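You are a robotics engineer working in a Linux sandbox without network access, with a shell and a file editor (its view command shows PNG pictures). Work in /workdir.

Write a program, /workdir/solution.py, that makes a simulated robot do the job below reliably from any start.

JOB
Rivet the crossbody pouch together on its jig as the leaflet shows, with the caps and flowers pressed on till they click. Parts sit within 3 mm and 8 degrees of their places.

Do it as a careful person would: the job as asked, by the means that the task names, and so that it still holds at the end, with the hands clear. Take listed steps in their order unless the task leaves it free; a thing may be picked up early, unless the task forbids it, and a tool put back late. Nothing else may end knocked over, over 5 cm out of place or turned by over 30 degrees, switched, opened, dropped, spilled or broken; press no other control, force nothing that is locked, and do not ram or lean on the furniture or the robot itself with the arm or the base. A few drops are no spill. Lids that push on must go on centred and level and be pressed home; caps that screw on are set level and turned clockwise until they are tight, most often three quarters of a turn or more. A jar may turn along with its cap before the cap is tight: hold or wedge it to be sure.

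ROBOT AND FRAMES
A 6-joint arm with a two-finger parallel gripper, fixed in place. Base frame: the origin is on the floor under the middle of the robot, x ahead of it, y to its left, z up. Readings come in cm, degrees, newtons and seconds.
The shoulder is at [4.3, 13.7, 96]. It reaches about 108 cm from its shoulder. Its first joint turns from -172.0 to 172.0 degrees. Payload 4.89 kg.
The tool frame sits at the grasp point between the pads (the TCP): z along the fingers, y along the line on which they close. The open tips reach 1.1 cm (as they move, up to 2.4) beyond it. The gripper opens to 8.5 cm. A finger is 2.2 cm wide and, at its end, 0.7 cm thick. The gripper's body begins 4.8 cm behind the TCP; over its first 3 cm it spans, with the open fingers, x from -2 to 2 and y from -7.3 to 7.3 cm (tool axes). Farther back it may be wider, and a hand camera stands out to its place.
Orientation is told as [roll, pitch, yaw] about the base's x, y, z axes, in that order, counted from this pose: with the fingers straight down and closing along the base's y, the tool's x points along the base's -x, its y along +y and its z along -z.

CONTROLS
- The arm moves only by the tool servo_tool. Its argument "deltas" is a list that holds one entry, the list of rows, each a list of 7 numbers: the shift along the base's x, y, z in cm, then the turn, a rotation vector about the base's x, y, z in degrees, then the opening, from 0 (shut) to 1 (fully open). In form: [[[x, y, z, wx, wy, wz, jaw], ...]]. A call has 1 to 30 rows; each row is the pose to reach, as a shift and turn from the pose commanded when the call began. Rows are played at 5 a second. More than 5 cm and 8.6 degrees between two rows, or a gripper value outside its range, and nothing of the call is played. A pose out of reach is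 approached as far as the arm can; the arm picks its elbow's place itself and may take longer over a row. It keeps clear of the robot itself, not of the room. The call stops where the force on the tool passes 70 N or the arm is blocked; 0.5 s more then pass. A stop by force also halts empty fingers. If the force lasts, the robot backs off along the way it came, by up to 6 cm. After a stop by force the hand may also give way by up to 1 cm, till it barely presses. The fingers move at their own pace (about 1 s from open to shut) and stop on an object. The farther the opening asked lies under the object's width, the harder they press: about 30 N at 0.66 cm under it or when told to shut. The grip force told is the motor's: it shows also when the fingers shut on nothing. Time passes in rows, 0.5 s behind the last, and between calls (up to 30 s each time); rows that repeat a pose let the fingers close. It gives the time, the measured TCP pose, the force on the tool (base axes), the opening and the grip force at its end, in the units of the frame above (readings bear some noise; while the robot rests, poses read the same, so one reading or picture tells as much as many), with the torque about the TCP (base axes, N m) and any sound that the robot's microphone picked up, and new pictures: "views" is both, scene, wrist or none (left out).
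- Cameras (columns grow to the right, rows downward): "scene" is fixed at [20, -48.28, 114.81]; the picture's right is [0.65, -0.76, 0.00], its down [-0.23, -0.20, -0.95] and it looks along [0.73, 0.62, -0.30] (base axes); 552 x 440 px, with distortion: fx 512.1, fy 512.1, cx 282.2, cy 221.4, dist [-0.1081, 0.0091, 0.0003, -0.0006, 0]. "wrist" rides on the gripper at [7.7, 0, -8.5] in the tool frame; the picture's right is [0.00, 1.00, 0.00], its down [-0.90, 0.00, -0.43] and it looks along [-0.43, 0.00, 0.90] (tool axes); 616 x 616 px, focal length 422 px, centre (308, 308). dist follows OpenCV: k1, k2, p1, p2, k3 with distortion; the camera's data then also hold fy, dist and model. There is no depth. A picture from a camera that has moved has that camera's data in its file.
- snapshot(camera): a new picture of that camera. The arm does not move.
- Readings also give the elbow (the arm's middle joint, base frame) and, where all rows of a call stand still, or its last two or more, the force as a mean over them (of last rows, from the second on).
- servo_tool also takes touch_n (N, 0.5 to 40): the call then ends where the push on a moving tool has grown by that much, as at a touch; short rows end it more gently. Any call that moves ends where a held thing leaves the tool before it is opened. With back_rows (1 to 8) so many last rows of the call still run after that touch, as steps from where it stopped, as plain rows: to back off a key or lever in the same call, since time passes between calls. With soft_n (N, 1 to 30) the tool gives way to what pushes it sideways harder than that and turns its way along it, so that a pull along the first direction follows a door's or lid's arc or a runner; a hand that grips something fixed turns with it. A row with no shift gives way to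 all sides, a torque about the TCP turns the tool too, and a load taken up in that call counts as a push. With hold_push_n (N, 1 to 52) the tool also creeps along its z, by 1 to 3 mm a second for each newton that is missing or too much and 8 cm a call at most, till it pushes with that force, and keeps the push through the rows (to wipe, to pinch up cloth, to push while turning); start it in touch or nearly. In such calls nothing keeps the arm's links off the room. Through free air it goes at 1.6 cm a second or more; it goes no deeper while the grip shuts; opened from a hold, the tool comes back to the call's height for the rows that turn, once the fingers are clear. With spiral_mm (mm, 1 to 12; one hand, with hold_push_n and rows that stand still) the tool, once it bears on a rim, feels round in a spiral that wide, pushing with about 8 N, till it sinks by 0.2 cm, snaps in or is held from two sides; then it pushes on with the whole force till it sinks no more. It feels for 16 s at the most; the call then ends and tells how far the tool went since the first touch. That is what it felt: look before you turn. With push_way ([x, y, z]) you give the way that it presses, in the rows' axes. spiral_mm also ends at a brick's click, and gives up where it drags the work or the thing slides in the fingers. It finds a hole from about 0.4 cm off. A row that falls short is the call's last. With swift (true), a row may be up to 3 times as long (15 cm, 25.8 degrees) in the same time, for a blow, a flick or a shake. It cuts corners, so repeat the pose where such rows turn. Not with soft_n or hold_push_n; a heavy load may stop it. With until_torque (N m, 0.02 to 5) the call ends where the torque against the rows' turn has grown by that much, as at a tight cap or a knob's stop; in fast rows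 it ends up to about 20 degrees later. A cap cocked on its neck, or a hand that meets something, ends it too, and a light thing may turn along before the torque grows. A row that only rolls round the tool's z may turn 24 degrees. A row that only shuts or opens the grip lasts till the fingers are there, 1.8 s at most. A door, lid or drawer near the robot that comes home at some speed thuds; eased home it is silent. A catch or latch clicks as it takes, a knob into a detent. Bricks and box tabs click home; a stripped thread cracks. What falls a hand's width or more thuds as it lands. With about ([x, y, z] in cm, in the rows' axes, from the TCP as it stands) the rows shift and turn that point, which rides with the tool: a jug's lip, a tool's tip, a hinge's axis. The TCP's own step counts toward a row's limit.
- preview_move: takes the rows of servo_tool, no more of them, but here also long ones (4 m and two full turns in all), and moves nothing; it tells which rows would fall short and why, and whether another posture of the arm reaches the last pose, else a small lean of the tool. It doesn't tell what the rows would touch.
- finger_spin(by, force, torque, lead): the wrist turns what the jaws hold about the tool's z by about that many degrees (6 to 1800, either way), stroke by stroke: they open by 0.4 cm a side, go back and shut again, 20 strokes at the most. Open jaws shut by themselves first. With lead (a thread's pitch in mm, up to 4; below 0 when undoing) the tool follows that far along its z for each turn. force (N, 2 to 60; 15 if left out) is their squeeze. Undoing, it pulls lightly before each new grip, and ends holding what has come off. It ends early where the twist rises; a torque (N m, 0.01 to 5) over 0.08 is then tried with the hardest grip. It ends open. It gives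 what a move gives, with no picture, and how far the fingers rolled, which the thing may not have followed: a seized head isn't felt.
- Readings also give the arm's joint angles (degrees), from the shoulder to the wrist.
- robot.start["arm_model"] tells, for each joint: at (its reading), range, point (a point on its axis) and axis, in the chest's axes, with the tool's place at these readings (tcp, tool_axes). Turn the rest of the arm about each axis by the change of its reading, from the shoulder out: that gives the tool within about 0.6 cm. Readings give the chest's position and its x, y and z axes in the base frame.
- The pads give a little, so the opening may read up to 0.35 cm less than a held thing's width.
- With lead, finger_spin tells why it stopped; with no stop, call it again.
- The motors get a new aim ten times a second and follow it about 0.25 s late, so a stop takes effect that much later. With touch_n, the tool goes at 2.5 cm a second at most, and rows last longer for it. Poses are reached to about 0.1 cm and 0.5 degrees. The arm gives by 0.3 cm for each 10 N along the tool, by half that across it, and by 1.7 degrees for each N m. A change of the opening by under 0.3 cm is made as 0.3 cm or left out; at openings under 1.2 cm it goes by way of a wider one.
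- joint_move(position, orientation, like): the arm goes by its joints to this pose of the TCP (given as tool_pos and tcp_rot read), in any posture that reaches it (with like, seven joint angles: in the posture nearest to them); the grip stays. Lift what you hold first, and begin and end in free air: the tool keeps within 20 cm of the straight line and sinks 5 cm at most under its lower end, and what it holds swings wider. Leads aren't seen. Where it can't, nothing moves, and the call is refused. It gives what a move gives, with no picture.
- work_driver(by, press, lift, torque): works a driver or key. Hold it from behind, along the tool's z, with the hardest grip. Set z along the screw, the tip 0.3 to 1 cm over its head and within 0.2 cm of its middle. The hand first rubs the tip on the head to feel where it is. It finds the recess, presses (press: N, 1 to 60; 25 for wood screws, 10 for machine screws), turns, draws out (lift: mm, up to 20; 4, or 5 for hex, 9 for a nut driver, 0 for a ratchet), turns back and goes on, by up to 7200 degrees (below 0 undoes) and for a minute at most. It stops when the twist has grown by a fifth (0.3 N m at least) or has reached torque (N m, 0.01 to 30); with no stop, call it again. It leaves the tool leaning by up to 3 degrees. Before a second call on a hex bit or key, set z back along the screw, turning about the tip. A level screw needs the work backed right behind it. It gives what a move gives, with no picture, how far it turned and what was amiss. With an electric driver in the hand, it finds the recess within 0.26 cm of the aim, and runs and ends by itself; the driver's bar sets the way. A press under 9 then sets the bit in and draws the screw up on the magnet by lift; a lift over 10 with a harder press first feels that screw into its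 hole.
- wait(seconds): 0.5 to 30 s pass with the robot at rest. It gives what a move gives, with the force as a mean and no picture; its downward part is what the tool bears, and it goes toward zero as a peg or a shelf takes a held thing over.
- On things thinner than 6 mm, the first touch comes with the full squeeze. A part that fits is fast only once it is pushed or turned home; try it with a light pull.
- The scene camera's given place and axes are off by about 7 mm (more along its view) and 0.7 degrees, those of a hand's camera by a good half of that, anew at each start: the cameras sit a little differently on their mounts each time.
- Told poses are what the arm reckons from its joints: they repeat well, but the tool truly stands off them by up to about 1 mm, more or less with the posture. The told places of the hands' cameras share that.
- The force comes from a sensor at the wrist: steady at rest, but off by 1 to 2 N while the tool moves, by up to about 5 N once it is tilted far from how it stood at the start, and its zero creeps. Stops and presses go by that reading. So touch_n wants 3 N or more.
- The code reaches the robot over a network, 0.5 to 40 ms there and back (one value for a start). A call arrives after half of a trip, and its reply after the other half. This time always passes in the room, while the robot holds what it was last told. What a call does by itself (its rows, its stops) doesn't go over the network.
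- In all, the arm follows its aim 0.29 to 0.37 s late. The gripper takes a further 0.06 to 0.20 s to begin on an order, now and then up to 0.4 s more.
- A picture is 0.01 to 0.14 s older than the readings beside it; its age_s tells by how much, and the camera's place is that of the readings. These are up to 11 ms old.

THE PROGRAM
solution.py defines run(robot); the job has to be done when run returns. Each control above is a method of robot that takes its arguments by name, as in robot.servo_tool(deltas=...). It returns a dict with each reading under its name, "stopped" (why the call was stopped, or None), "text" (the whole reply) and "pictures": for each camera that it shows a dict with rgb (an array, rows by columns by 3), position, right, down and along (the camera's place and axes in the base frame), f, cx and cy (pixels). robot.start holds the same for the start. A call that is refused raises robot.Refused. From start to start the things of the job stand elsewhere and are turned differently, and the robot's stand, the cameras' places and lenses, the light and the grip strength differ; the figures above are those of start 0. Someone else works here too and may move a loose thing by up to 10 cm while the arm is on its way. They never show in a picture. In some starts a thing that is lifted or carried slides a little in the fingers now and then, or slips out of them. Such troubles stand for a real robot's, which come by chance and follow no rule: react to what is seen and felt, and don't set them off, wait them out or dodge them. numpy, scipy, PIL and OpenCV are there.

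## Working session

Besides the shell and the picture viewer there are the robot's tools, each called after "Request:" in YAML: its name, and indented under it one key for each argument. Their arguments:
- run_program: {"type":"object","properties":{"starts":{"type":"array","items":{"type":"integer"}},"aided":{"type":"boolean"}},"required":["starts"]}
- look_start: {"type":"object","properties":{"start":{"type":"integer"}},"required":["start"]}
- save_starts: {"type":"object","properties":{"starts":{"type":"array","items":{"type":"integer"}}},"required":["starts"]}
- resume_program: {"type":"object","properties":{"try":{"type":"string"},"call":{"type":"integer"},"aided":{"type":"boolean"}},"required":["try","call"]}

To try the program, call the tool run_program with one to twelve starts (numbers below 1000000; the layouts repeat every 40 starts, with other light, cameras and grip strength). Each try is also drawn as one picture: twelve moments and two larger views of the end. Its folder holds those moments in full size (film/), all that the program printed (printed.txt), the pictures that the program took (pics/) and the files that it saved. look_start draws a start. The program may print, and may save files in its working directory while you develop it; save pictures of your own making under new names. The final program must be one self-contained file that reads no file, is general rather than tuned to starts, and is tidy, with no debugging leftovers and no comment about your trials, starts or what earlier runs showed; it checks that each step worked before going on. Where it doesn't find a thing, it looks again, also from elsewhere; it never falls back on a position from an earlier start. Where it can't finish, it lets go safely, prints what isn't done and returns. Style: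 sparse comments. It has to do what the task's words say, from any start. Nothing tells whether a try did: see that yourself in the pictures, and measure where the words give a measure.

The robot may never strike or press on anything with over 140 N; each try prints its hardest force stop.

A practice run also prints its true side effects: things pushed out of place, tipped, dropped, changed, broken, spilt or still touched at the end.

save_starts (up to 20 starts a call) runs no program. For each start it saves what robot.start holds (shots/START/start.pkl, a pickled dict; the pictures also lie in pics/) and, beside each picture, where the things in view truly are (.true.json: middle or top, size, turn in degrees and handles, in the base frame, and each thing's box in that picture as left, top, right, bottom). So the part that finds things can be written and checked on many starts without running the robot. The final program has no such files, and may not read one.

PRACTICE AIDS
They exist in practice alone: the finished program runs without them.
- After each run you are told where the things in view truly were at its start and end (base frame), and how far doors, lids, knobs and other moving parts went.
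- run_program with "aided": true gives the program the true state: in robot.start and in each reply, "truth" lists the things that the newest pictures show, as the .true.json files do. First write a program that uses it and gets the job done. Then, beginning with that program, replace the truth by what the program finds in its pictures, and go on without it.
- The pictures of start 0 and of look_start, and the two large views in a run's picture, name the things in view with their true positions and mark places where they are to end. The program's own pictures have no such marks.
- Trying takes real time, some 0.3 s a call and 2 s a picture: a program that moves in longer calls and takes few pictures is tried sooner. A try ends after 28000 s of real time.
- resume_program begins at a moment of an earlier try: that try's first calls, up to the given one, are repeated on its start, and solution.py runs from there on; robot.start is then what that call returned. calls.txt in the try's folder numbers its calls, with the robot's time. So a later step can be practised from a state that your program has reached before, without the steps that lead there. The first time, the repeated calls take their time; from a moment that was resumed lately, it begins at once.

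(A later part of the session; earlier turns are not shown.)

Request:
run_program:
  starts: [5000,5043,5086,5129,5172,5215,5259,5301,5344,5387,5430,5473]

```text
start 5000: the program ran to its end; ended at 468 s after 223 calls; force stops 0; side effects: none; picture: runs/074_start5000/film.png
truly, at the start (base frame, cm): rivet post middle [78.1, -0.6, 76.3], turned -90.0 degrees; rivet post middle [78.1, -4.8, 76.3], turned -90.0 degrees; rivet post middle [78.0, -9.0, 76.3], turned -90.0 degrees; rivet post middle [82.3, -0.7, 76.3], turned -90.0 degrees; rivet post middle [82.3, -4.9, 76.3], turned -90.0 degrees; rivet post middle [82.2, -9.0, 76.3], turned -90.0 degrees; back panel middle [86.5, 52.6, 76.2], turned -91.0 degrees; tall pocket middle [85.7, 38.7, 76.2], turned -91.0 degrees; short pocket middle [89.7, -20.0, 76.2], turned -90.0 degrees; strap tab middle [79.0, -16.0, 76.0], turned -90.0 degrees; strap tab middle [79.0, -23.0, 76.0], turned -90.0 degrees; rivet cap middle [86.5, -0.7, 76.0], turned -90.0 degrees; rivet cap middle [86.5, -4.9, 76.0], turned -90.0 degrees; rivet cap middle [86.4, -9.1, 76.0], turned -90.0 degrees; rivet cap middle [90.7, -0.7, 76.0], turned -90.0 degrees; rivet cap middle [90.7, -4.9, 76.0], turned -90.0 degrees
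truly, at the end (base frame, cm): back panel middle [94.0, 16.5, 77.1], turned -90.0 degrees; tall pocket middle [92.1, 16.5, 77.3], turned -90.0 degrees; short pocket middle [90.0, 16.5, 77.6], turned -90.0 degrees; strap tab middle [98.7, 23.1, 77.5], turned 91.0 degrees; strap tab middle [98.8, 9.9, 77.5], turned -90.0 degrees; rivet cap middle [98.8, 12.1, 77.7], turned -90.0 degrees; rivet cap middle [94.8, 12.1, 77.7], turned -91.0 degrees; rivet cap middle [85.3, 20.9, 77.7], turned -90.0 degrees; rivet cap middle [98.8, 20.9, 77.7], turned -90.0 degrees; rivet cap middle [94.8, 20.9, 77.7], turned -90.0 degrees; rivet cap middle [85.3, 12.1, 77.7], turned -91.0 degrees; felt flower middle [88.1, 18.1, 77.8], turned -90.0 degrees; felt flower middle [89.9, 14.6, 77.8], turned -90.0 degrees; rivet jig middle [94.0, 16.5, 76.1], turned -90.0 degrees; crossbody pouch leaflet middle [118.5, 16.5, 88.3], turned -90.0 degrees; panel tray middle [86.3, 45.6, 75.6], turned -91.0 degrees
Done: the pouch is riveted together.

start 5043: the program ran to its end; ended at 508 s after 241 calls; force stops 0; side effects: none; picture: runs/074_start5043/film.png
truly, at the start (base frame, cm): rivet post middle [78.7, 6.6, 76.3], turned -92.0 degrees; rivet post middle [78.6, 2.4, 76.3], turned -92.0 degrees; rivet post middle [78.4, -1.8, 76.3], turned -92.0 degrees; rivet post middle [82.9, 6.4, 76.3], turned -92.0 degrees; rivet post middle [82.8, 2.3, 76.3], turned -92.0 degrees; rivet post middle [82.6, -1.9, 76.3], turned -92.0 degrees; back panel middle [86.7, 55.4, 76.2], turned -91.0 degrees; tall pocket middle [86.0, 41.4, 76.2], turned -91.0 degrees; short pocket middle [89.7, -13.1, 76.2], turned -92.0 degrees; strap tab middle [79.2, -8.8, 76.0], turned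 -92.0 degrees; strap tab middle [79.0, -15.8, 76.0], turned -92.0 degrees; rivet cap middle [87.1, 6.3, 76.0], turned -92.0 degrees; rivet cap middle [87.0, 2.1, 76.0], turned -92.0 degrees; rivet cap middle [86.8, -2.1, 76.0], turned -92.0 degrees; rivet cap middle [91.3, 6.1, 76.0], turned -92.0 degrees; rivet cap middle [91.2, 1.9, 76.0], turned -92.0 degrees
truly, at the end (base frame, cm): back panel middle [94.1, 21.4, 77.1], turned -90.0 degrees; tall pocket middle [92.1, 21.4, 77.3], turned -90.0 degrees; short pocket middle [90.1, 21.5, 77.6], turned -90.0 degrees; strap tab middle [98.8, 28.0, 77.5], turned 89.0 degrees; strap tab middle [98.8, 14.8, 77.5], turned -92.0 degrees; rivet cap middle [98.8, 17.0, 77.7], turned -92.0 degrees; rivet cap middle [94.8, 17.1, 77.7], turned -92.0 degrees; rivet cap middle [85.4, 25.9, 77.7], turned -116.0 degrees; rivet cap middle [98.8, 25.8, 77.7], turned -92.0 degrees; rivet cap middle [94.8, 25.8, 77.7], turned -92.0 degrees; rivet cap middle [85.3, 17.1, 77.7], turned -92.0 degrees; felt flower middle [88.2, 23.1, 77.8], turned -90.0 degrees; felt flower middle [90.0, 19.6, 77.8], turned -90.0 degrees; rivet jig middle [94.0, 21.5, 76.1], turned -90.0 degrees; crossbody pouch leaflet middle [118.5, 21.5, 88.3], turned -90.0 degrees; rivet tray middle [86.1, -5.5, 75.6], turned -92.0 degrees
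Post 5: the part left the fingers. Trying again.
Done: the pouch is riveted together.

start 5086: the program ran to its end; ended at 514 s after 240 calls; force stops 0; side effects: none; picture: runs/074_start5086/film.png
truly, at the start (base frame, cm): rivet post middle [68.0, -0.6, 76.3], turned -87.0 degrees; rivet post middle [68.3, -4.8, 76.3], turned -87.0 degrees; rivet post middle [68.5, -9.0, 76.3], turned -87.0 degrees; rivet post middle [72.2, -0.4, 76.3], turned -87.0 degrees; rivet post middle [72.4, -4.6, 76.3], turned -87.0 degrees; rivet post middle [72.7, -8.8, 76.3], turned -87.0 degrees; back panel middle [77.9, 52.5, 76.2], turned -93.0 degrees; tall pocket middle [76.8, 38.6, 76.2], turned -93.0 degrees; short pocket middle [80.8, -19.2, 76.2], turned -87.0 degrees; strap tab middle [69.9, -15.9, 76.0], turned -87.0 degrees; strap tab middle [70.3, -22.9, 76.0], turned -87.0 degrees; rivet cap middle [76.4, -0.1, 76.0], turned -87.0 degrees; rivet cap middle [76.6, -4.3, 76.0], turned -87.0 degrees; rivet cap middle [76.9, -8.5, 76.0], turned -87.0 degrees; rivet cap middle [80.6, 0.1, 76.0], turned -87.0 degrees; rivet cap middle [80.8, -4.1, 76.0], turned -87.0 degrees
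truly, at the end (base frame, cm): back panel middle [84.0, 16.5, 77.1], turned -90.0 degrees; tall pocket middle [82.1, 16.5, 77.3], turned -90.0 degrees; short pocket middle [80.1, 16.5, 77.6], turned -90.0 degrees; strap tab middle [88.8, 23.0, 77.5], turned 90.0 degrees; strap tab middle [88.8, 9.9, 77.5], turned -91.0 degrees; rivet cap middle [88.8, 12.1, 77.7], turned -86.0 degrees; rivet cap middle [84.8, 12.1, 77.7], turned -86.0 degrees; rivet cap middle [75.3, 20.9, 77.7], turned -86.0 degrees; rivet cap middle [88.8, 20.9, 77.7], turned -86.0 degrees; rivet cap middle [84.8, 20.9, 77.7], turned -85.0 degrees; rivet cap middle [75.3, 12.1, 77.7], turned -86.0 degrees; felt flower middle [78.2, 18.1, 77.8], turned -90.0 degrees; felt flower middle [80.0, 14.6, 77.8], turned -90.0 degrees; rivet jig middle [84.0, 16.5, 76.1], turned -90.0 degrees; crossbody pouch leaflet middle [108.5, 16.5, 88.3], turned -90.0 degrees; panel tray middle [77.5, 45.5, 75.6], turned -93.0 degrees
Post 1: the part left the fingers. Trying again.
Post 5: the part left the fingers. Trying again.
Done: the pouch is riveted together.

start 5129: the program ran to its end; ended at 675 s after 313 calls; force stops 0; side effects: none; picture: runs/074_start5129/film.png
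truly, at the start (base frame, cm): rivet post middle [75.3, 11.6, 76.3], turned -93.0 degrees; rivet post middle [75.1, 7.4, 76.3], turned -93.0 degrees; rivet post middle [79.5, 11.4, 76.3], turned -93.0 degrees; rivet post middle [79.3, 7.2, 76.3], turned -93.0 degrees; rivet post middle [79.1, 3.0, 76.3], turned -93.0 degrees; back panel middle [82.0, 65.1, 76.2], turned -88.0 degrees; tall pocket middle [82.1, 51.1, 76.2], turned -88.0 degrees; short pocket middle [86.2, -8.2, 76.2], turned -93.0 degrees; strap tab middle [75.7, -3.9, 76.0], turned -93.0 degrees; strap tab middle [75.4, -10.9, 76.0], turned -93.0 degrees; rivet cap middle [83.5, 7.0, 76.0], turned -93.0 degrees; rivet cap middle [87.7, 6.8, 76.0], turned -93.0 degrees; rivet cap middle [87.5, 2.6, 76.0], turned -93.0 degrees; felt flower middle [91.6, 10.1, 76.1], turned -93.0 degrees; felt flower middle [91.3, 4.1, 76.1], turned -93.0 degrees
truly, at the end (base frame, cm): back panel middle [89.1, 26.5, 77.1], turned -90.0 degrees; tall pocket middle [87.2, 26.5, 77.3], turned -90.0 degrees; short pocket middle [85.1, 26.4, 77.6], turned -90.0 degrees; strap tab middle [93.8, 33.1, 77.5], turned 88.0 degrees; strap tab middle [93.8, 19.9, 77.5], turned -93.0 degrees; rivet cap middle [93.8, 30.9, 77.7], turned -93.0 degrees; rivet cap middle [89.8, 22.1, 77.7], turned -95.0 degrees; rivet cap middle [80.3, 30.9, 77.7], turned -93.0 degrees; rivet cap middle [93.8, 22.1, 77.7], turned -102.0 degrees; rivet cap middle [89.8, 30.9, 77.7], turned -96.0 degrees; rivet cap middle [80.3, 22.1, 77.7], turned -96.0 degrees; felt flower middle [83.2, 28.0, 77.8], turned -90.0 degrees; felt flower middle [85.0, 24.5, 77.8], turned -90.0 degrees; rivet jig middle [89.0, 26.5, 76.1], turned -90.0 degrees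; crossbody pouch leaflet middle [113.5, 26.5, 88.3], turned -90.0 degrees; rivet tray middle [82.6, -0.6, 75.6], turned -93.0 degrees
truly, parts that move: sewing pedal turns from 0 (shut) to 11 (open) degrees: -0 at the start, -0 to -0 on the way, -0 at the end
Post 5: the part left the fingers. Trying again.
Tall pocket: the part left the fingers. Trying again.
Done: the pouch is riveted together.

start 5172: the program ran to its end; ended at 520 s after 253 calls; force stops 0; side effects: none; picture: runs/074_start5172/film.png
truly, at the start (base frame, cm): rivet post middle [74.5, -0.7, 76.3], turned -89.0 degrees; rivet post middle [74.6, -4.9, 76.3], turned -89.0 degrees; rivet post middle [74.6, -9.1, 76.3], turned -89.0 degrees; rivet post middle [78.7, -0.7, 76.3], turned -89.0 degrees; rivet post middle [78.8, -4.9, 76.3], turned -89.0 degrees; rivet post middle [78.8, -9.1, 76.3], turned -89.0 degrees; back panel middle [81.9, 53.3, 76.2], turned -92.0 degrees; tall pocket middle [81.0, 39.3, 76.2], turned -92.0 degrees; short pocket middle [86.5, -19.8, 76.2], turned -89.0 degrees; strap tab middle [75.8, -16.1, 76.0], turned -89.0 degrees; strap tab middle [75.9, -23.1, 76.0], turned -89.0 degrees; rivet cap middle [82.9, -0.6, 76.0], turned -89.0 degrees; rivet cap middle [83.0, -4.8, 76.0], turned -89.0 degrees; rivet cap middle [83.0, -9.0, 76.0], turned -89.0 degrees; rivet cap middle [87.1, -0.5, 76.0], turned -89.0 degrees; rivet cap middle [87.1, -4.7, 76.0], turned -89.0 degrees
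truly, at the end (base frame, cm): back panel middle [89.0, 16.5, 77.1], turned -90.0 degrees; tall pocket middle [87.1, 16.5, 77.3], turned -90.0 degrees; short pocket middle [85.0, 16.4, 77.6], turned -90.0 degrees; strap tab middle [93.8, 23.0, 77.5], turned 89.0 degrees; strap tab middle [93.8, 9.9, 77.5], turned -91.0 degrees; rivet cap middle [93.8, 12.1, 77.7], turned -120.0 degrees; rivet cap middle [89.8, 12.1, 77.7], turned -89.0 degrees; rivet cap middle [80.3, 20.9, 77.7], turned -89.0 degrees; rivet cap middle [93.8, 20.9, 77.7], turned -89.0 degrees; rivet cap middle [89.8, 20.9, 77.7], turned -89.0 degrees; rivet cap middle [80.3, 12.1, 77.7], turned -88.0 degrees; felt flower middle [83.1, 18.0, 77.8], turned -90.0 degrees; felt flower middle [84.9, 14.5, 77.8], turned -90.0 degrees; rivet jig middle [89.0, 16.5, 76.1], turned -90.0 degrees; crossbody pouch leaflet middle [113.5, 16.5, 88.3], turned -90.0 degrees; rivet tray middle [82.5, -12.4, 75.6], turned -89.0 degrees
Post 6: the rivet post is not where it was. Trying again.
Cap 2: the fingers missed the rivet cap. Trying again.
Done: the pouch is riveted together.

start 5215: the program ran to its end; ended at 468 s after 225 calls; force stops 0; side effects: none; picture: runs/074_start5215/film.png
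truly, at the start (base frame, cm): rivet post middle [77.9, 0.1, 76.3], turned -88.0 degrees; rivet post middle [78.0, -4.1, 76.3], turned -88.0 degrees; rivet post middle [78.1, -8.3, 76.3], turned -88.0 degrees; rivet post middle [82.1, 0.2, 76.3], turned -88.0 degrees; rivet post middle [82.2, -4.0, 76.3], turned -88.0 degrees; rivet post middle [82.3, -8.2, 76.3], turned -88.0 degrees; back panel middle [87.8, 53.4, 76.2], turned -92.0 degrees; tall pocket middle [86.8, 39.4, 76.2], turned -92.0 degrees; short pocket middle [90.1, -18.9, 76.2], turned -88.0 degrees; strap tab middle [79.4, -15.3, 76.0], turned -88.0 degrees; strap tab middle [79.6, -22.3, 76.0], turned -88.0 degrees; rivet cap middle [86.3, 0.3, 76.0], turned -88.0 degrees; rivet cap middle [86.4, -3.9, 76.0], turned -88.0 degrees; rivet cap middle [86.5, -8.1, 76.0], turned -88.0 degrees; rivet cap middle [90.5, 0.4, 76.0], turned -88.0 degrees; rivet cap middle [90.6, -3.8, 76.0], turned -88.0 degrees
truly, at the end (base frame, cm): back panel middle [94.1, 16.5, 77.1], turned -90.0 degrees; tall pocket middle [92.2, 16.5, 77.3], turned -90.0 degrees; short pocket middle [90.1, 16.5, 77.6], turned -90.0 degrees; strap tab middle [98.8, 23.1, 77.5], turned 89.0 degrees; strap tab middle [98.8, 9.9, 77.5], turned -91.0 degrees; rivet cap middle [98.8, 12.1, 77.7], turned -88.0 degrees; rivet cap middle [94.8, 12.1, 77.7], turned -88.0 degrees; rivet cap middle [85.3, 20.9, 77.7], turned -88.0 degrees; rivet cap middle [98.8, 20.9, 77.7], turned -88.0 degrees; rivet cap middle [94.8, 20.9, 77.7], turned -88.0 degrees; rivet cap middle [85.3, 12.1, 77.7], turned -88.0 degrees; felt flower middle [88.2, 18.1, 77.8], turned -91.0 degrees; felt flower middle [90.0, 14.6, 77.8], turned -91.0 degrees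; rivet jig middle [94.0, 16.5, 76.1], turned -90.0 degrees; crossbody pouch leaflet middle [118.5, 16.5, 88.3], turned -90.0 degrees; rivet tray middle [86.0, -11.5, 75.6], turned -88.0 degrees
Done: the pouch is riveted together.

start 5259: the program ran to its end; ended at 463 s after 228 calls; force stops 0; side effects: none; picture: runs/074_start5259/film.png
truly, at the start (base frame, cm): rivet post middle [68.5, 3.5, 76.3], turned -86.0 degrees; rivet post middle [68.8, -0.7, 76.3], turned -86.0 degrees; rivet post middle [69.1, -4.8, 76.3], turned -86.0 degrees; rivet post middle [72.7, 3.8, 76.3], turned -86.0 degrees; rivet post middle [73.0, -0.4, 76.3], turned -86.0 degrees; rivet post middle [73.3, -4.5, 76.3], turned -86.0 degrees; back panel middle [76.8, 59.1, 76.2], turned -93.0 degrees; tall pocket middle [75.8, 45.1, 76.2], turned -93.0 degrees; short pocket middle [81.6, -14.9, 76.2], turned -86.0 degrees; strap tab middle [70.7, -11.8, 76.0], turned -86.0 degrees; strap tab middle [71.2, -18.8, 76.0], turned -86.0 degrees; rivet cap middle [76.9, 4.1, 76.0], turned -86.0 degrees; rivet cap middle [77.2, 0.0, 76.0], turned -86.0 degrees; rivet cap middle [77.5, -4.2, 76.0], turned -86.0 degrees; rivet cap middle [81.1, 4.4, 76.0], turned -86.0 degrees; rivet cap middle [81.4, 0.3, 76.0], turned -86.0 degrees
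truly, at the end (base frame, cm): back panel middle [84.1, 21.4, 77.1], turned -90.0 degrees; tall pocket middle [82.2, 21.5, 77.3], turned -90.0 degrees; short pocket middle [80.1, 21.4, 77.6], turned -90.0 degrees; strap tab middle [88.7, 28.1, 77.5], turned 91.0 degrees; strap tab middle [88.8, 14.9, 77.5], turned -91.0 degrees; rivet cap middle [88.8, 17.0, 77.7], turned -85.0 degrees; rivet cap middle [84.8, 17.1, 77.7], turned -85.0 degrees; rivet cap middle [75.3, 25.9, 77.7], turned -85.0 degrees; rivet cap middle [88.8, 25.9, 77.7], turned -85.0 degrees; rivet cap middle [84.8, 25.8, 77.7], turned -85.0 degrees; rivet cap middle [75.3, 17.1, 77.7], turned -85.0 degrees; felt flower middle [78.2, 23.0, 77.8], turned -89.0 degrees; felt flower middle [80.1, 19.5, 77.8], turned -89.0 degrees; rivet jig middle [84.0, 21.5, 76.1], turned -90.0 degrees; crossbody pouch leaflet middle [108.5, 21.5, 88.3], turned -90.0 degrees; rivet tray middle [77.2, -7.7, 75.6], turned -86.0 degrees
Done: the pouch is riveted together.

start 5301: the program ran to its end; ended at 518 s after 251 calls; force stops 0; side effects: none; picture: runs/074_start5301/film.png
truly, at the start (base frame, cm): rivet post middle [80.6, -4.8, 76.3], turned -91.0 degrees; rivet post middle [80.5, -9.0, 76.3], turned -91.0 degrees; rivet post middle [80.4, -13.2, 76.3], turned -91.0 degrees; rivet post middle [84.8, -4.9, 76.3], turned -91.0 degrees; rivet post middle [84.7, -9.1, 76.3], turned -91.0 degrees; rivet post middle [84.6, -13.3, 76.3], turned -91.0 degrees; back panel middle [87.4, 46.8, 76.2], turned -88.0 degrees; tall pocket middle [87.5, 32.8, 76.2], turned -88.0 degrees; short pocket middle [91.9, -24.3, 76.2], turned -91.0 degrees; strap tab middle [81.3, -20.2,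 76.0], turned -91.0 degrees; strap tab middle [81.2, -27.2, 76.0], turned -91.0 degrees; rivet cap middle [89.0, -5.0, 76.0], turned -91.0 degrees; rivet cap middle [88.9, -9.2, 76.0], turned -91.0 degrees; rivet cap middle [88.8, -13.4, 76.0], turned -91.0 degrees; rivet cap middle [93.2, -5.1, 76.0], turned -91.0 degrees; rivet cap middle [93.1, -9.3, 76.0], turned -91.0 degrees
truly, at the end (base frame, cm): back panel middle [94.0, 11.4, 77.1], turned -90.0 degrees; tall pocket middle [92.1, 11.5, 77.3], turned -90.0 degrees; short pocket middle [90.1, 11.5, 77.6], turned -90.0 degrees; strap tab middle [98.8, 17.9, 77.5], turned 90.0 degrees; strap tab middle [98.8, 4.9, 77.5], turned -91.0 degrees; rivet cap middle [98.8, 7.1, 77.7], turned -91.0 degrees; rivet cap middle [94.8, 7.1, 77.7], turned -91.0 degrees; rivet cap middle [85.3, 15.9, 77.7], turned -91.0 degrees; rivet cap middle [98.8, 15.9, 77.7], turned -91.0 degrees; rivet cap middle [94.8, 15.9, 77.7], turned -91.0 degrees; rivet cap middle [85.3, 7.1, 77.7], turned 93.0 degrees; felt flower middle [88.2, 13.1, 77.8], turned -90.0 degrees; felt flower middle [90.0, 9.6, 77.8], turned -90.0 degrees; rivet jig middle [94.0, 11.5, 76.1], turned -90.0 degrees; crossbody pouch leaflet middle [118.5, 11.5, 88.3], turned -90.0 degrees; panel tray middle [87.6, 39.8, 75.6], turned -88.0 degrees
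Cap 6: the part left the fingers. Trying again.
Done: the pouch is riveted together.

start 5344: the program ran to its end; ended at 463 s after 221 calls; force stops 0; side effects: none; picture: runs/074_start5344/film.png
truly, at the start (base frame, cm): rivet post middle [74.7, 4.2, 76.3], turned -91.0 degrees; rivet post middle [74.5, -4.2, 76.3], turned -91.0 degrees; rivet post middle [78.9, 4.1, 76.3], turned -91.0 degrees; back panel middle [81.7, 57.4, 76.2], turned -90.0 degrees; tall pocket middle [81.4, 43.4, 76.2], turned -90.0 degrees; short pocket middle [85.9, -15.4, 76.2], turned -91.0 degrees; strap tab middle [75.3, -11.3, 76.0], turned -91.0 degrees; strap tab middle [75.1, -18.3, 76.0], turned -91.0 degrees; rivet cap middle [83.1, 4.0, 76.0], turned -91.0 degrees; rivet cap middle [87.3, 3.9, 76.0], turned -91.0 degrees; rivet cap middle [87.2, -0.3, 76.0], turned -91.0 degrees; felt flower middle [90.9, 3.0, 76.1], turned -91.0 degrees; felt flower middle [90.8, -3.0, 76.1], turned -91.0 degrees
truly, at the end (base frame, cm): back panel middle [89.1, 21.4, 77.1], turned -90.0 degrees; tall pocket middle [87.2, 21.4, 77.3], turned -90.0 degrees; short pocket middle [85.2, 21.5, 77.6], turned -90.0 degrees; strap tab middle [93.8, 27.9, 77.5], turned 91.0 degrees; strap tab middle [93.9, 14.9, 77.5], turned -91.0 degrees; rivet cap middle [93.8, 17.0, 77.7], turned -92.0 degrees; rivet cap middle [89.8, 17.1, 77.7], turned -92.0 degrees; rivet cap middle [80.3, 25.8, 77.7], turned -92.0 degrees; rivet cap middle [93.8, 25.8, 77.7], turned -92.0 degrees; rivet cap middle [89.8, 25.9, 77.7], turned -92.0 degrees; rivet cap middle [80.3, 17.0, 77.7], turned -92.0 degrees; felt flower middle [83.3, 23.1, 77.8], turned -90.0 degrees; felt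 flower middle [85.1, 19.6, 77.8], turned -90.0 degrees; rivet jig middle [89.0, 21.5, 76.1], turned -90.0 degrees; crossbody pouch leaflet middle [113.5, 21.5, 88.3], turned -90.0 degrees; panel tray middle [81.8, 50.4, 75.6], turned -90.0 degrees
truly, parts that move: sewing pedal turns from 0 (shut) to 11 (open) degrees: -0 at the start, -0 to -0 on the way, -0 at the end
Done: the pouch is riveted together.

start 5387: the program ran to its end; ended at 459 s after 216 calls; force stops 0; side effects: none; picture: runs/074_start5387/film.png
truly, at the start (base frame, cm): rivet post middle [65.2, -0.7, 76.3], turned -90.0 degrees; rivet post middle [65.2, -4.9, 76.3], turned -90.0 degrees; rivet post middle [65.2, -9.1, 76.3], turned -90.0 degrees; rivet post middle [69.4, -0.7, 76.3], turned -90.0 degrees; rivet post middle [69.4, -4.9, 76.3], turned -90.0 degrees; rivet post middle [69.4, -9.1, 76.3], turned -90.0 degrees; back panel middle [73.0, 52.5, 76.2], turned -90.0 degrees; tall pocket middle [72.6, 38.5, 76.2], turned -90.0 degrees; short pocket middle [76.9, -20.0, 76.2], turned -90.0 degrees; strap tab middle [66.2, -16.1, 76.0], turned -90.0 degrees; strap tab middle [66.2, -23.1, 76.0], turned -90.0 degrees; rivet cap middle [73.6, -0.7, 76.0], turned -90.0 degrees; rivet cap middle [73.6, -4.9, 76.0], turned -90.0 degrees; rivet cap middle [73.6, -9.1, 76.0], turned -90.0 degrees; rivet cap middle [77.8, -0.7, 76.0], turned -90.0 degrees; rivet cap middle [77.8, -4.9, 76.0], turned -90.0 degrees
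truly, at the end (base frame, cm): back panel middle [79.1, 16.5, 77.1], turned -90.0 degrees; tall pocket middle [77.2, 16.5, 77.3], turned -90.0 degrees; short pocket middle [75.1, 16.4, 77.6], turned -90.0 degrees; strap tab middle [83.7, 23.1, 77.5], turned 92.0 degrees; strap tab middle [83.8, 9.9, 77.5], turned -91.0 degrees; rivet cap middle [83.8, 12.1, 77.7], turned -90.0 degrees; rivet cap middle [79.8, 12.1, 77.7], turned -91.0 degrees; rivet cap middle [70.3, 20.9, 77.7], turned -90.0 degrees; rivet cap middle [83.8, 20.9, 77.7], turned -90.0 degrees; rivet cap middle [79.8, 20.9, 77.7], turned -90.0 degrees; rivet cap middle [70.3, 12.1, 77.7], turned -91.0 degrees; felt flower middle [73.2, 18.0, 77.8], turned -89.0 degrees; felt flower middle [75.0, 14.5, 77.8], turned -91.0 degrees; rivet jig middle [79.0, 16.5, 76.1], turned -90.0 degrees; crossbody pouch leaflet middle [103.5, 16.5, 88.3], turned -90.0 degrees; panel tray middle [73.0, 45.5, 75.6], turned -90.0 degrees
truly, parts that move: sewing pedal turns from 0 (shut) to 11 (open) degrees: -0 at the start, -0 to -0 on the way, -0 at the end
Done: the pouch is riveted together.

start 5430: the program ran to its end; ended at 775 s after 348 calls; force stops 0; side effects: none; picture: runs/074_start5430/film.png
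truly, at the start (base frame, cm): rivet post middle [78.8, 9.1, 76.3], turned -87.0 degrees; rivet post middle [79.0, 5.0, 76.3], turned -87.0 degrees; rivet post middle [79.2, 0.8, 76.3], turned -87.0 degrees; rivet post middle [83.0, 9.4, 76.3], turned -87.0 degrees; rivet post middle [83.2, 5.2, 76.3], turned -87.0 degrees; rivet post middle [83.4, 1.0, 76.3], turned -87.0 degrees; back panel middle [87.1, 62.3, 76.2], turned -87.0 degrees; tall pocket middle [87.5, 48.3, 76.2], turned -87.0 degrees; short pocket middle [91.5, -9.6, 76.2], turned -87.0 degrees; strap tab middle [80.6, -6.2, 76.0], turned -87.0 degrees; strap tab middle [81.0, -13.2, 76.0], turned -87.0 degrees; rivet cap middle [87.2, 9.6, 76.0], turned -87.0 degrees; rivet cap middle [87.4, 5.4, 76.0], turned -87.0 degrees; rivet cap middle [87.6, 1.2, 76.0], turned -87.0 degrees; rivet cap middle [91.4, 9.8, 76.0], turned -87.0 degrees; rivet cap middle [91.6, 5.6, 76.0], turned -87.0 degrees
truly, at the end (base frame, cm): back panel middle [94.1, 26.5, 77.1], turned -90.0 degrees; tall pocket middle [92.1, 26.5, 77.3], turned -90.0 degrees; short pocket middle [90.0, 26.5, 77.6], turned -90.0 degrees; strap tab middle [98.8, 33.1, 77.5], turned 89.0 degrees; strap tab middle [98.8, 20.0, 77.5], turned -90.0 degrees; rivet cap middle [98.8, 22.1, 77.7], turned -87.0 degrees; rivet cap middle [94.8, 22.1, 77.7], turned -87.0 degrees; rivet cap middle [85.3, 30.9, 77.7], turned 23.0 degrees; rivet cap middle [98.8, 30.9, 77.7], turned -86.0 degrees; rivet cap middle [94.8, 30.9, 77.7], turned -87.0 degrees; rivet cap middle [85.3, 22.1, 77.7], turned -86.0 degrees; felt flower middle [88.2, 28.1, 77.8], turned -90.0 degrees; felt flower middle [89.9, 24.6, 77.8], turned -89.0 degrees; rivet jig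 middle [94.0, 26.5, 76.1], turned -90.0 degrees; crossbody pouch leaflet middle [118.5, 26.5, 88.3], turned -90.0 degrees; panel tray middle [84.1, 55.3, 75.6], turned -87.0 degrees
Post 2: the part left the fingers. Trying again.
Post 3: the rivet post is not where it was. Trying again.
Cap 5: the part left the fingers. Trying again.
Done: the pouch is riveted together.

start 5473: the program ran to its end; ended at 476 s after 231 calls; force stops 0; side effects: none; picture: runs/074_start5473/film.png
truly, at the start (base frame, cm): rivet post middle [64.6, -5.9, 76.3], turned -88.0 degrees; rivet post middle [64.7, -10.1, 76.3], turned -88.0 degrees; rivet post middle [64.9, -14.3, 76.3], turned -88.0 degrees; rivet post middle [68.8, -5.8, 76.3], turned -88.0 degrees; rivet post middle [68.9, -10.0, 76.3], turned -88.0 degrees; rivet post middle [69.1, -14.2, 76.3], turned -88.0 degrees; back panel middle [71.9, 47.7, 76.2], turned -93.0 degrees; tall pocket middle [70.9, 33.8, 76.2], turned -93.0 degrees; short pocket middle [76.9, -24.8, 76.2], turned -88.0 degrees; strap tab middle [66.1, -21.3, 76.0], turned -88.0 degrees; strap tab middle [66.4, -28.3, 76.0], turned -88.0 degrees; rivet cap middle [73.0, -5.7, 76.0], turned -88.0 degrees; rivet cap middle [73.1, -9.9, 76.0], turned -88.0 degrees; rivet cap middle [73.2, -14.1, 76.0], turned -88.0 degrees; rivet cap middle [77.2, -5.5, 76.0], turned -88.0 degrees; rivet cap middle [77.3, -9.7, 76.0], turned -88.0 degrees
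truly, at the end (base frame, cm): back panel middle [79.1, 11.4, 77.1], turned -90.0 degrees; tall pocket middle [77.2, 11.4, 77.3], turned -90.0 degrees; short pocket middle [75.1, 11.4, 77.6], turned -90.0 degrees; strap tab middle [83.8, 18.0, 77.5], turned 90.0 degrees; strap tab middle [83.8, 4.8, 77.5], turned -91.0 degrees; rivet cap middle [83.8, 7.0, 77.7], turned -88.0 degrees; rivet cap middle [79.8, 7.1, 77.7], turned -88.0 degrees; rivet cap middle [70.3, 15.9, 77.7], turned -87.0 degrees; rivet cap middle [83.8, 15.9, 77.7], turned -88.0 degrees; rivet cap middle [79.8, 15.8, 77.7], turned -86.0 degrees; rivet cap middle [70.3, 7.1, 77.7], turned -88.0 degrees; felt flower middle [73.2, 13.0, 77.8], turned -91.0 degrees; felt flower middle [75.0, 9.5, 77.8], turned -90.0 degrees; rivet jig middle [79.0, 11.5, 76.1], turned -90.0 degrees; crossbody pouch leaflet middle [103.5, 11.5, 88.3], turned -90.0 degrees; rivet tray middle [72.8, -17.5, 75.6], turned -88.0 degrees
truly, parts that move: sewing pedal turns from 0 (shut) to 11 (open) degrees: -0 at the start, -0 to -0 on the way, -0 at the end
Yellow flower: the yellow flower is not where it was. Trying again.
Done: the pouch is riveted together.
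```

```bash
cd /workdir && cmp solution.py final_v20.py && echo same && wc -l solution.py && ls runs | tail -14 && ls runs/074_start5430
```

```text
same
1637 solution.py
073_start4014
073_start4027
074_start5000
074_start5043
074_start5086
074_start5129
074_start5172
074_start5215
074_start5259
074_start5301
074_start5344
074_start5387
074_start5430
074_start5473
calls.txt
film
film.png
pics
printed.txt
solution.py
```

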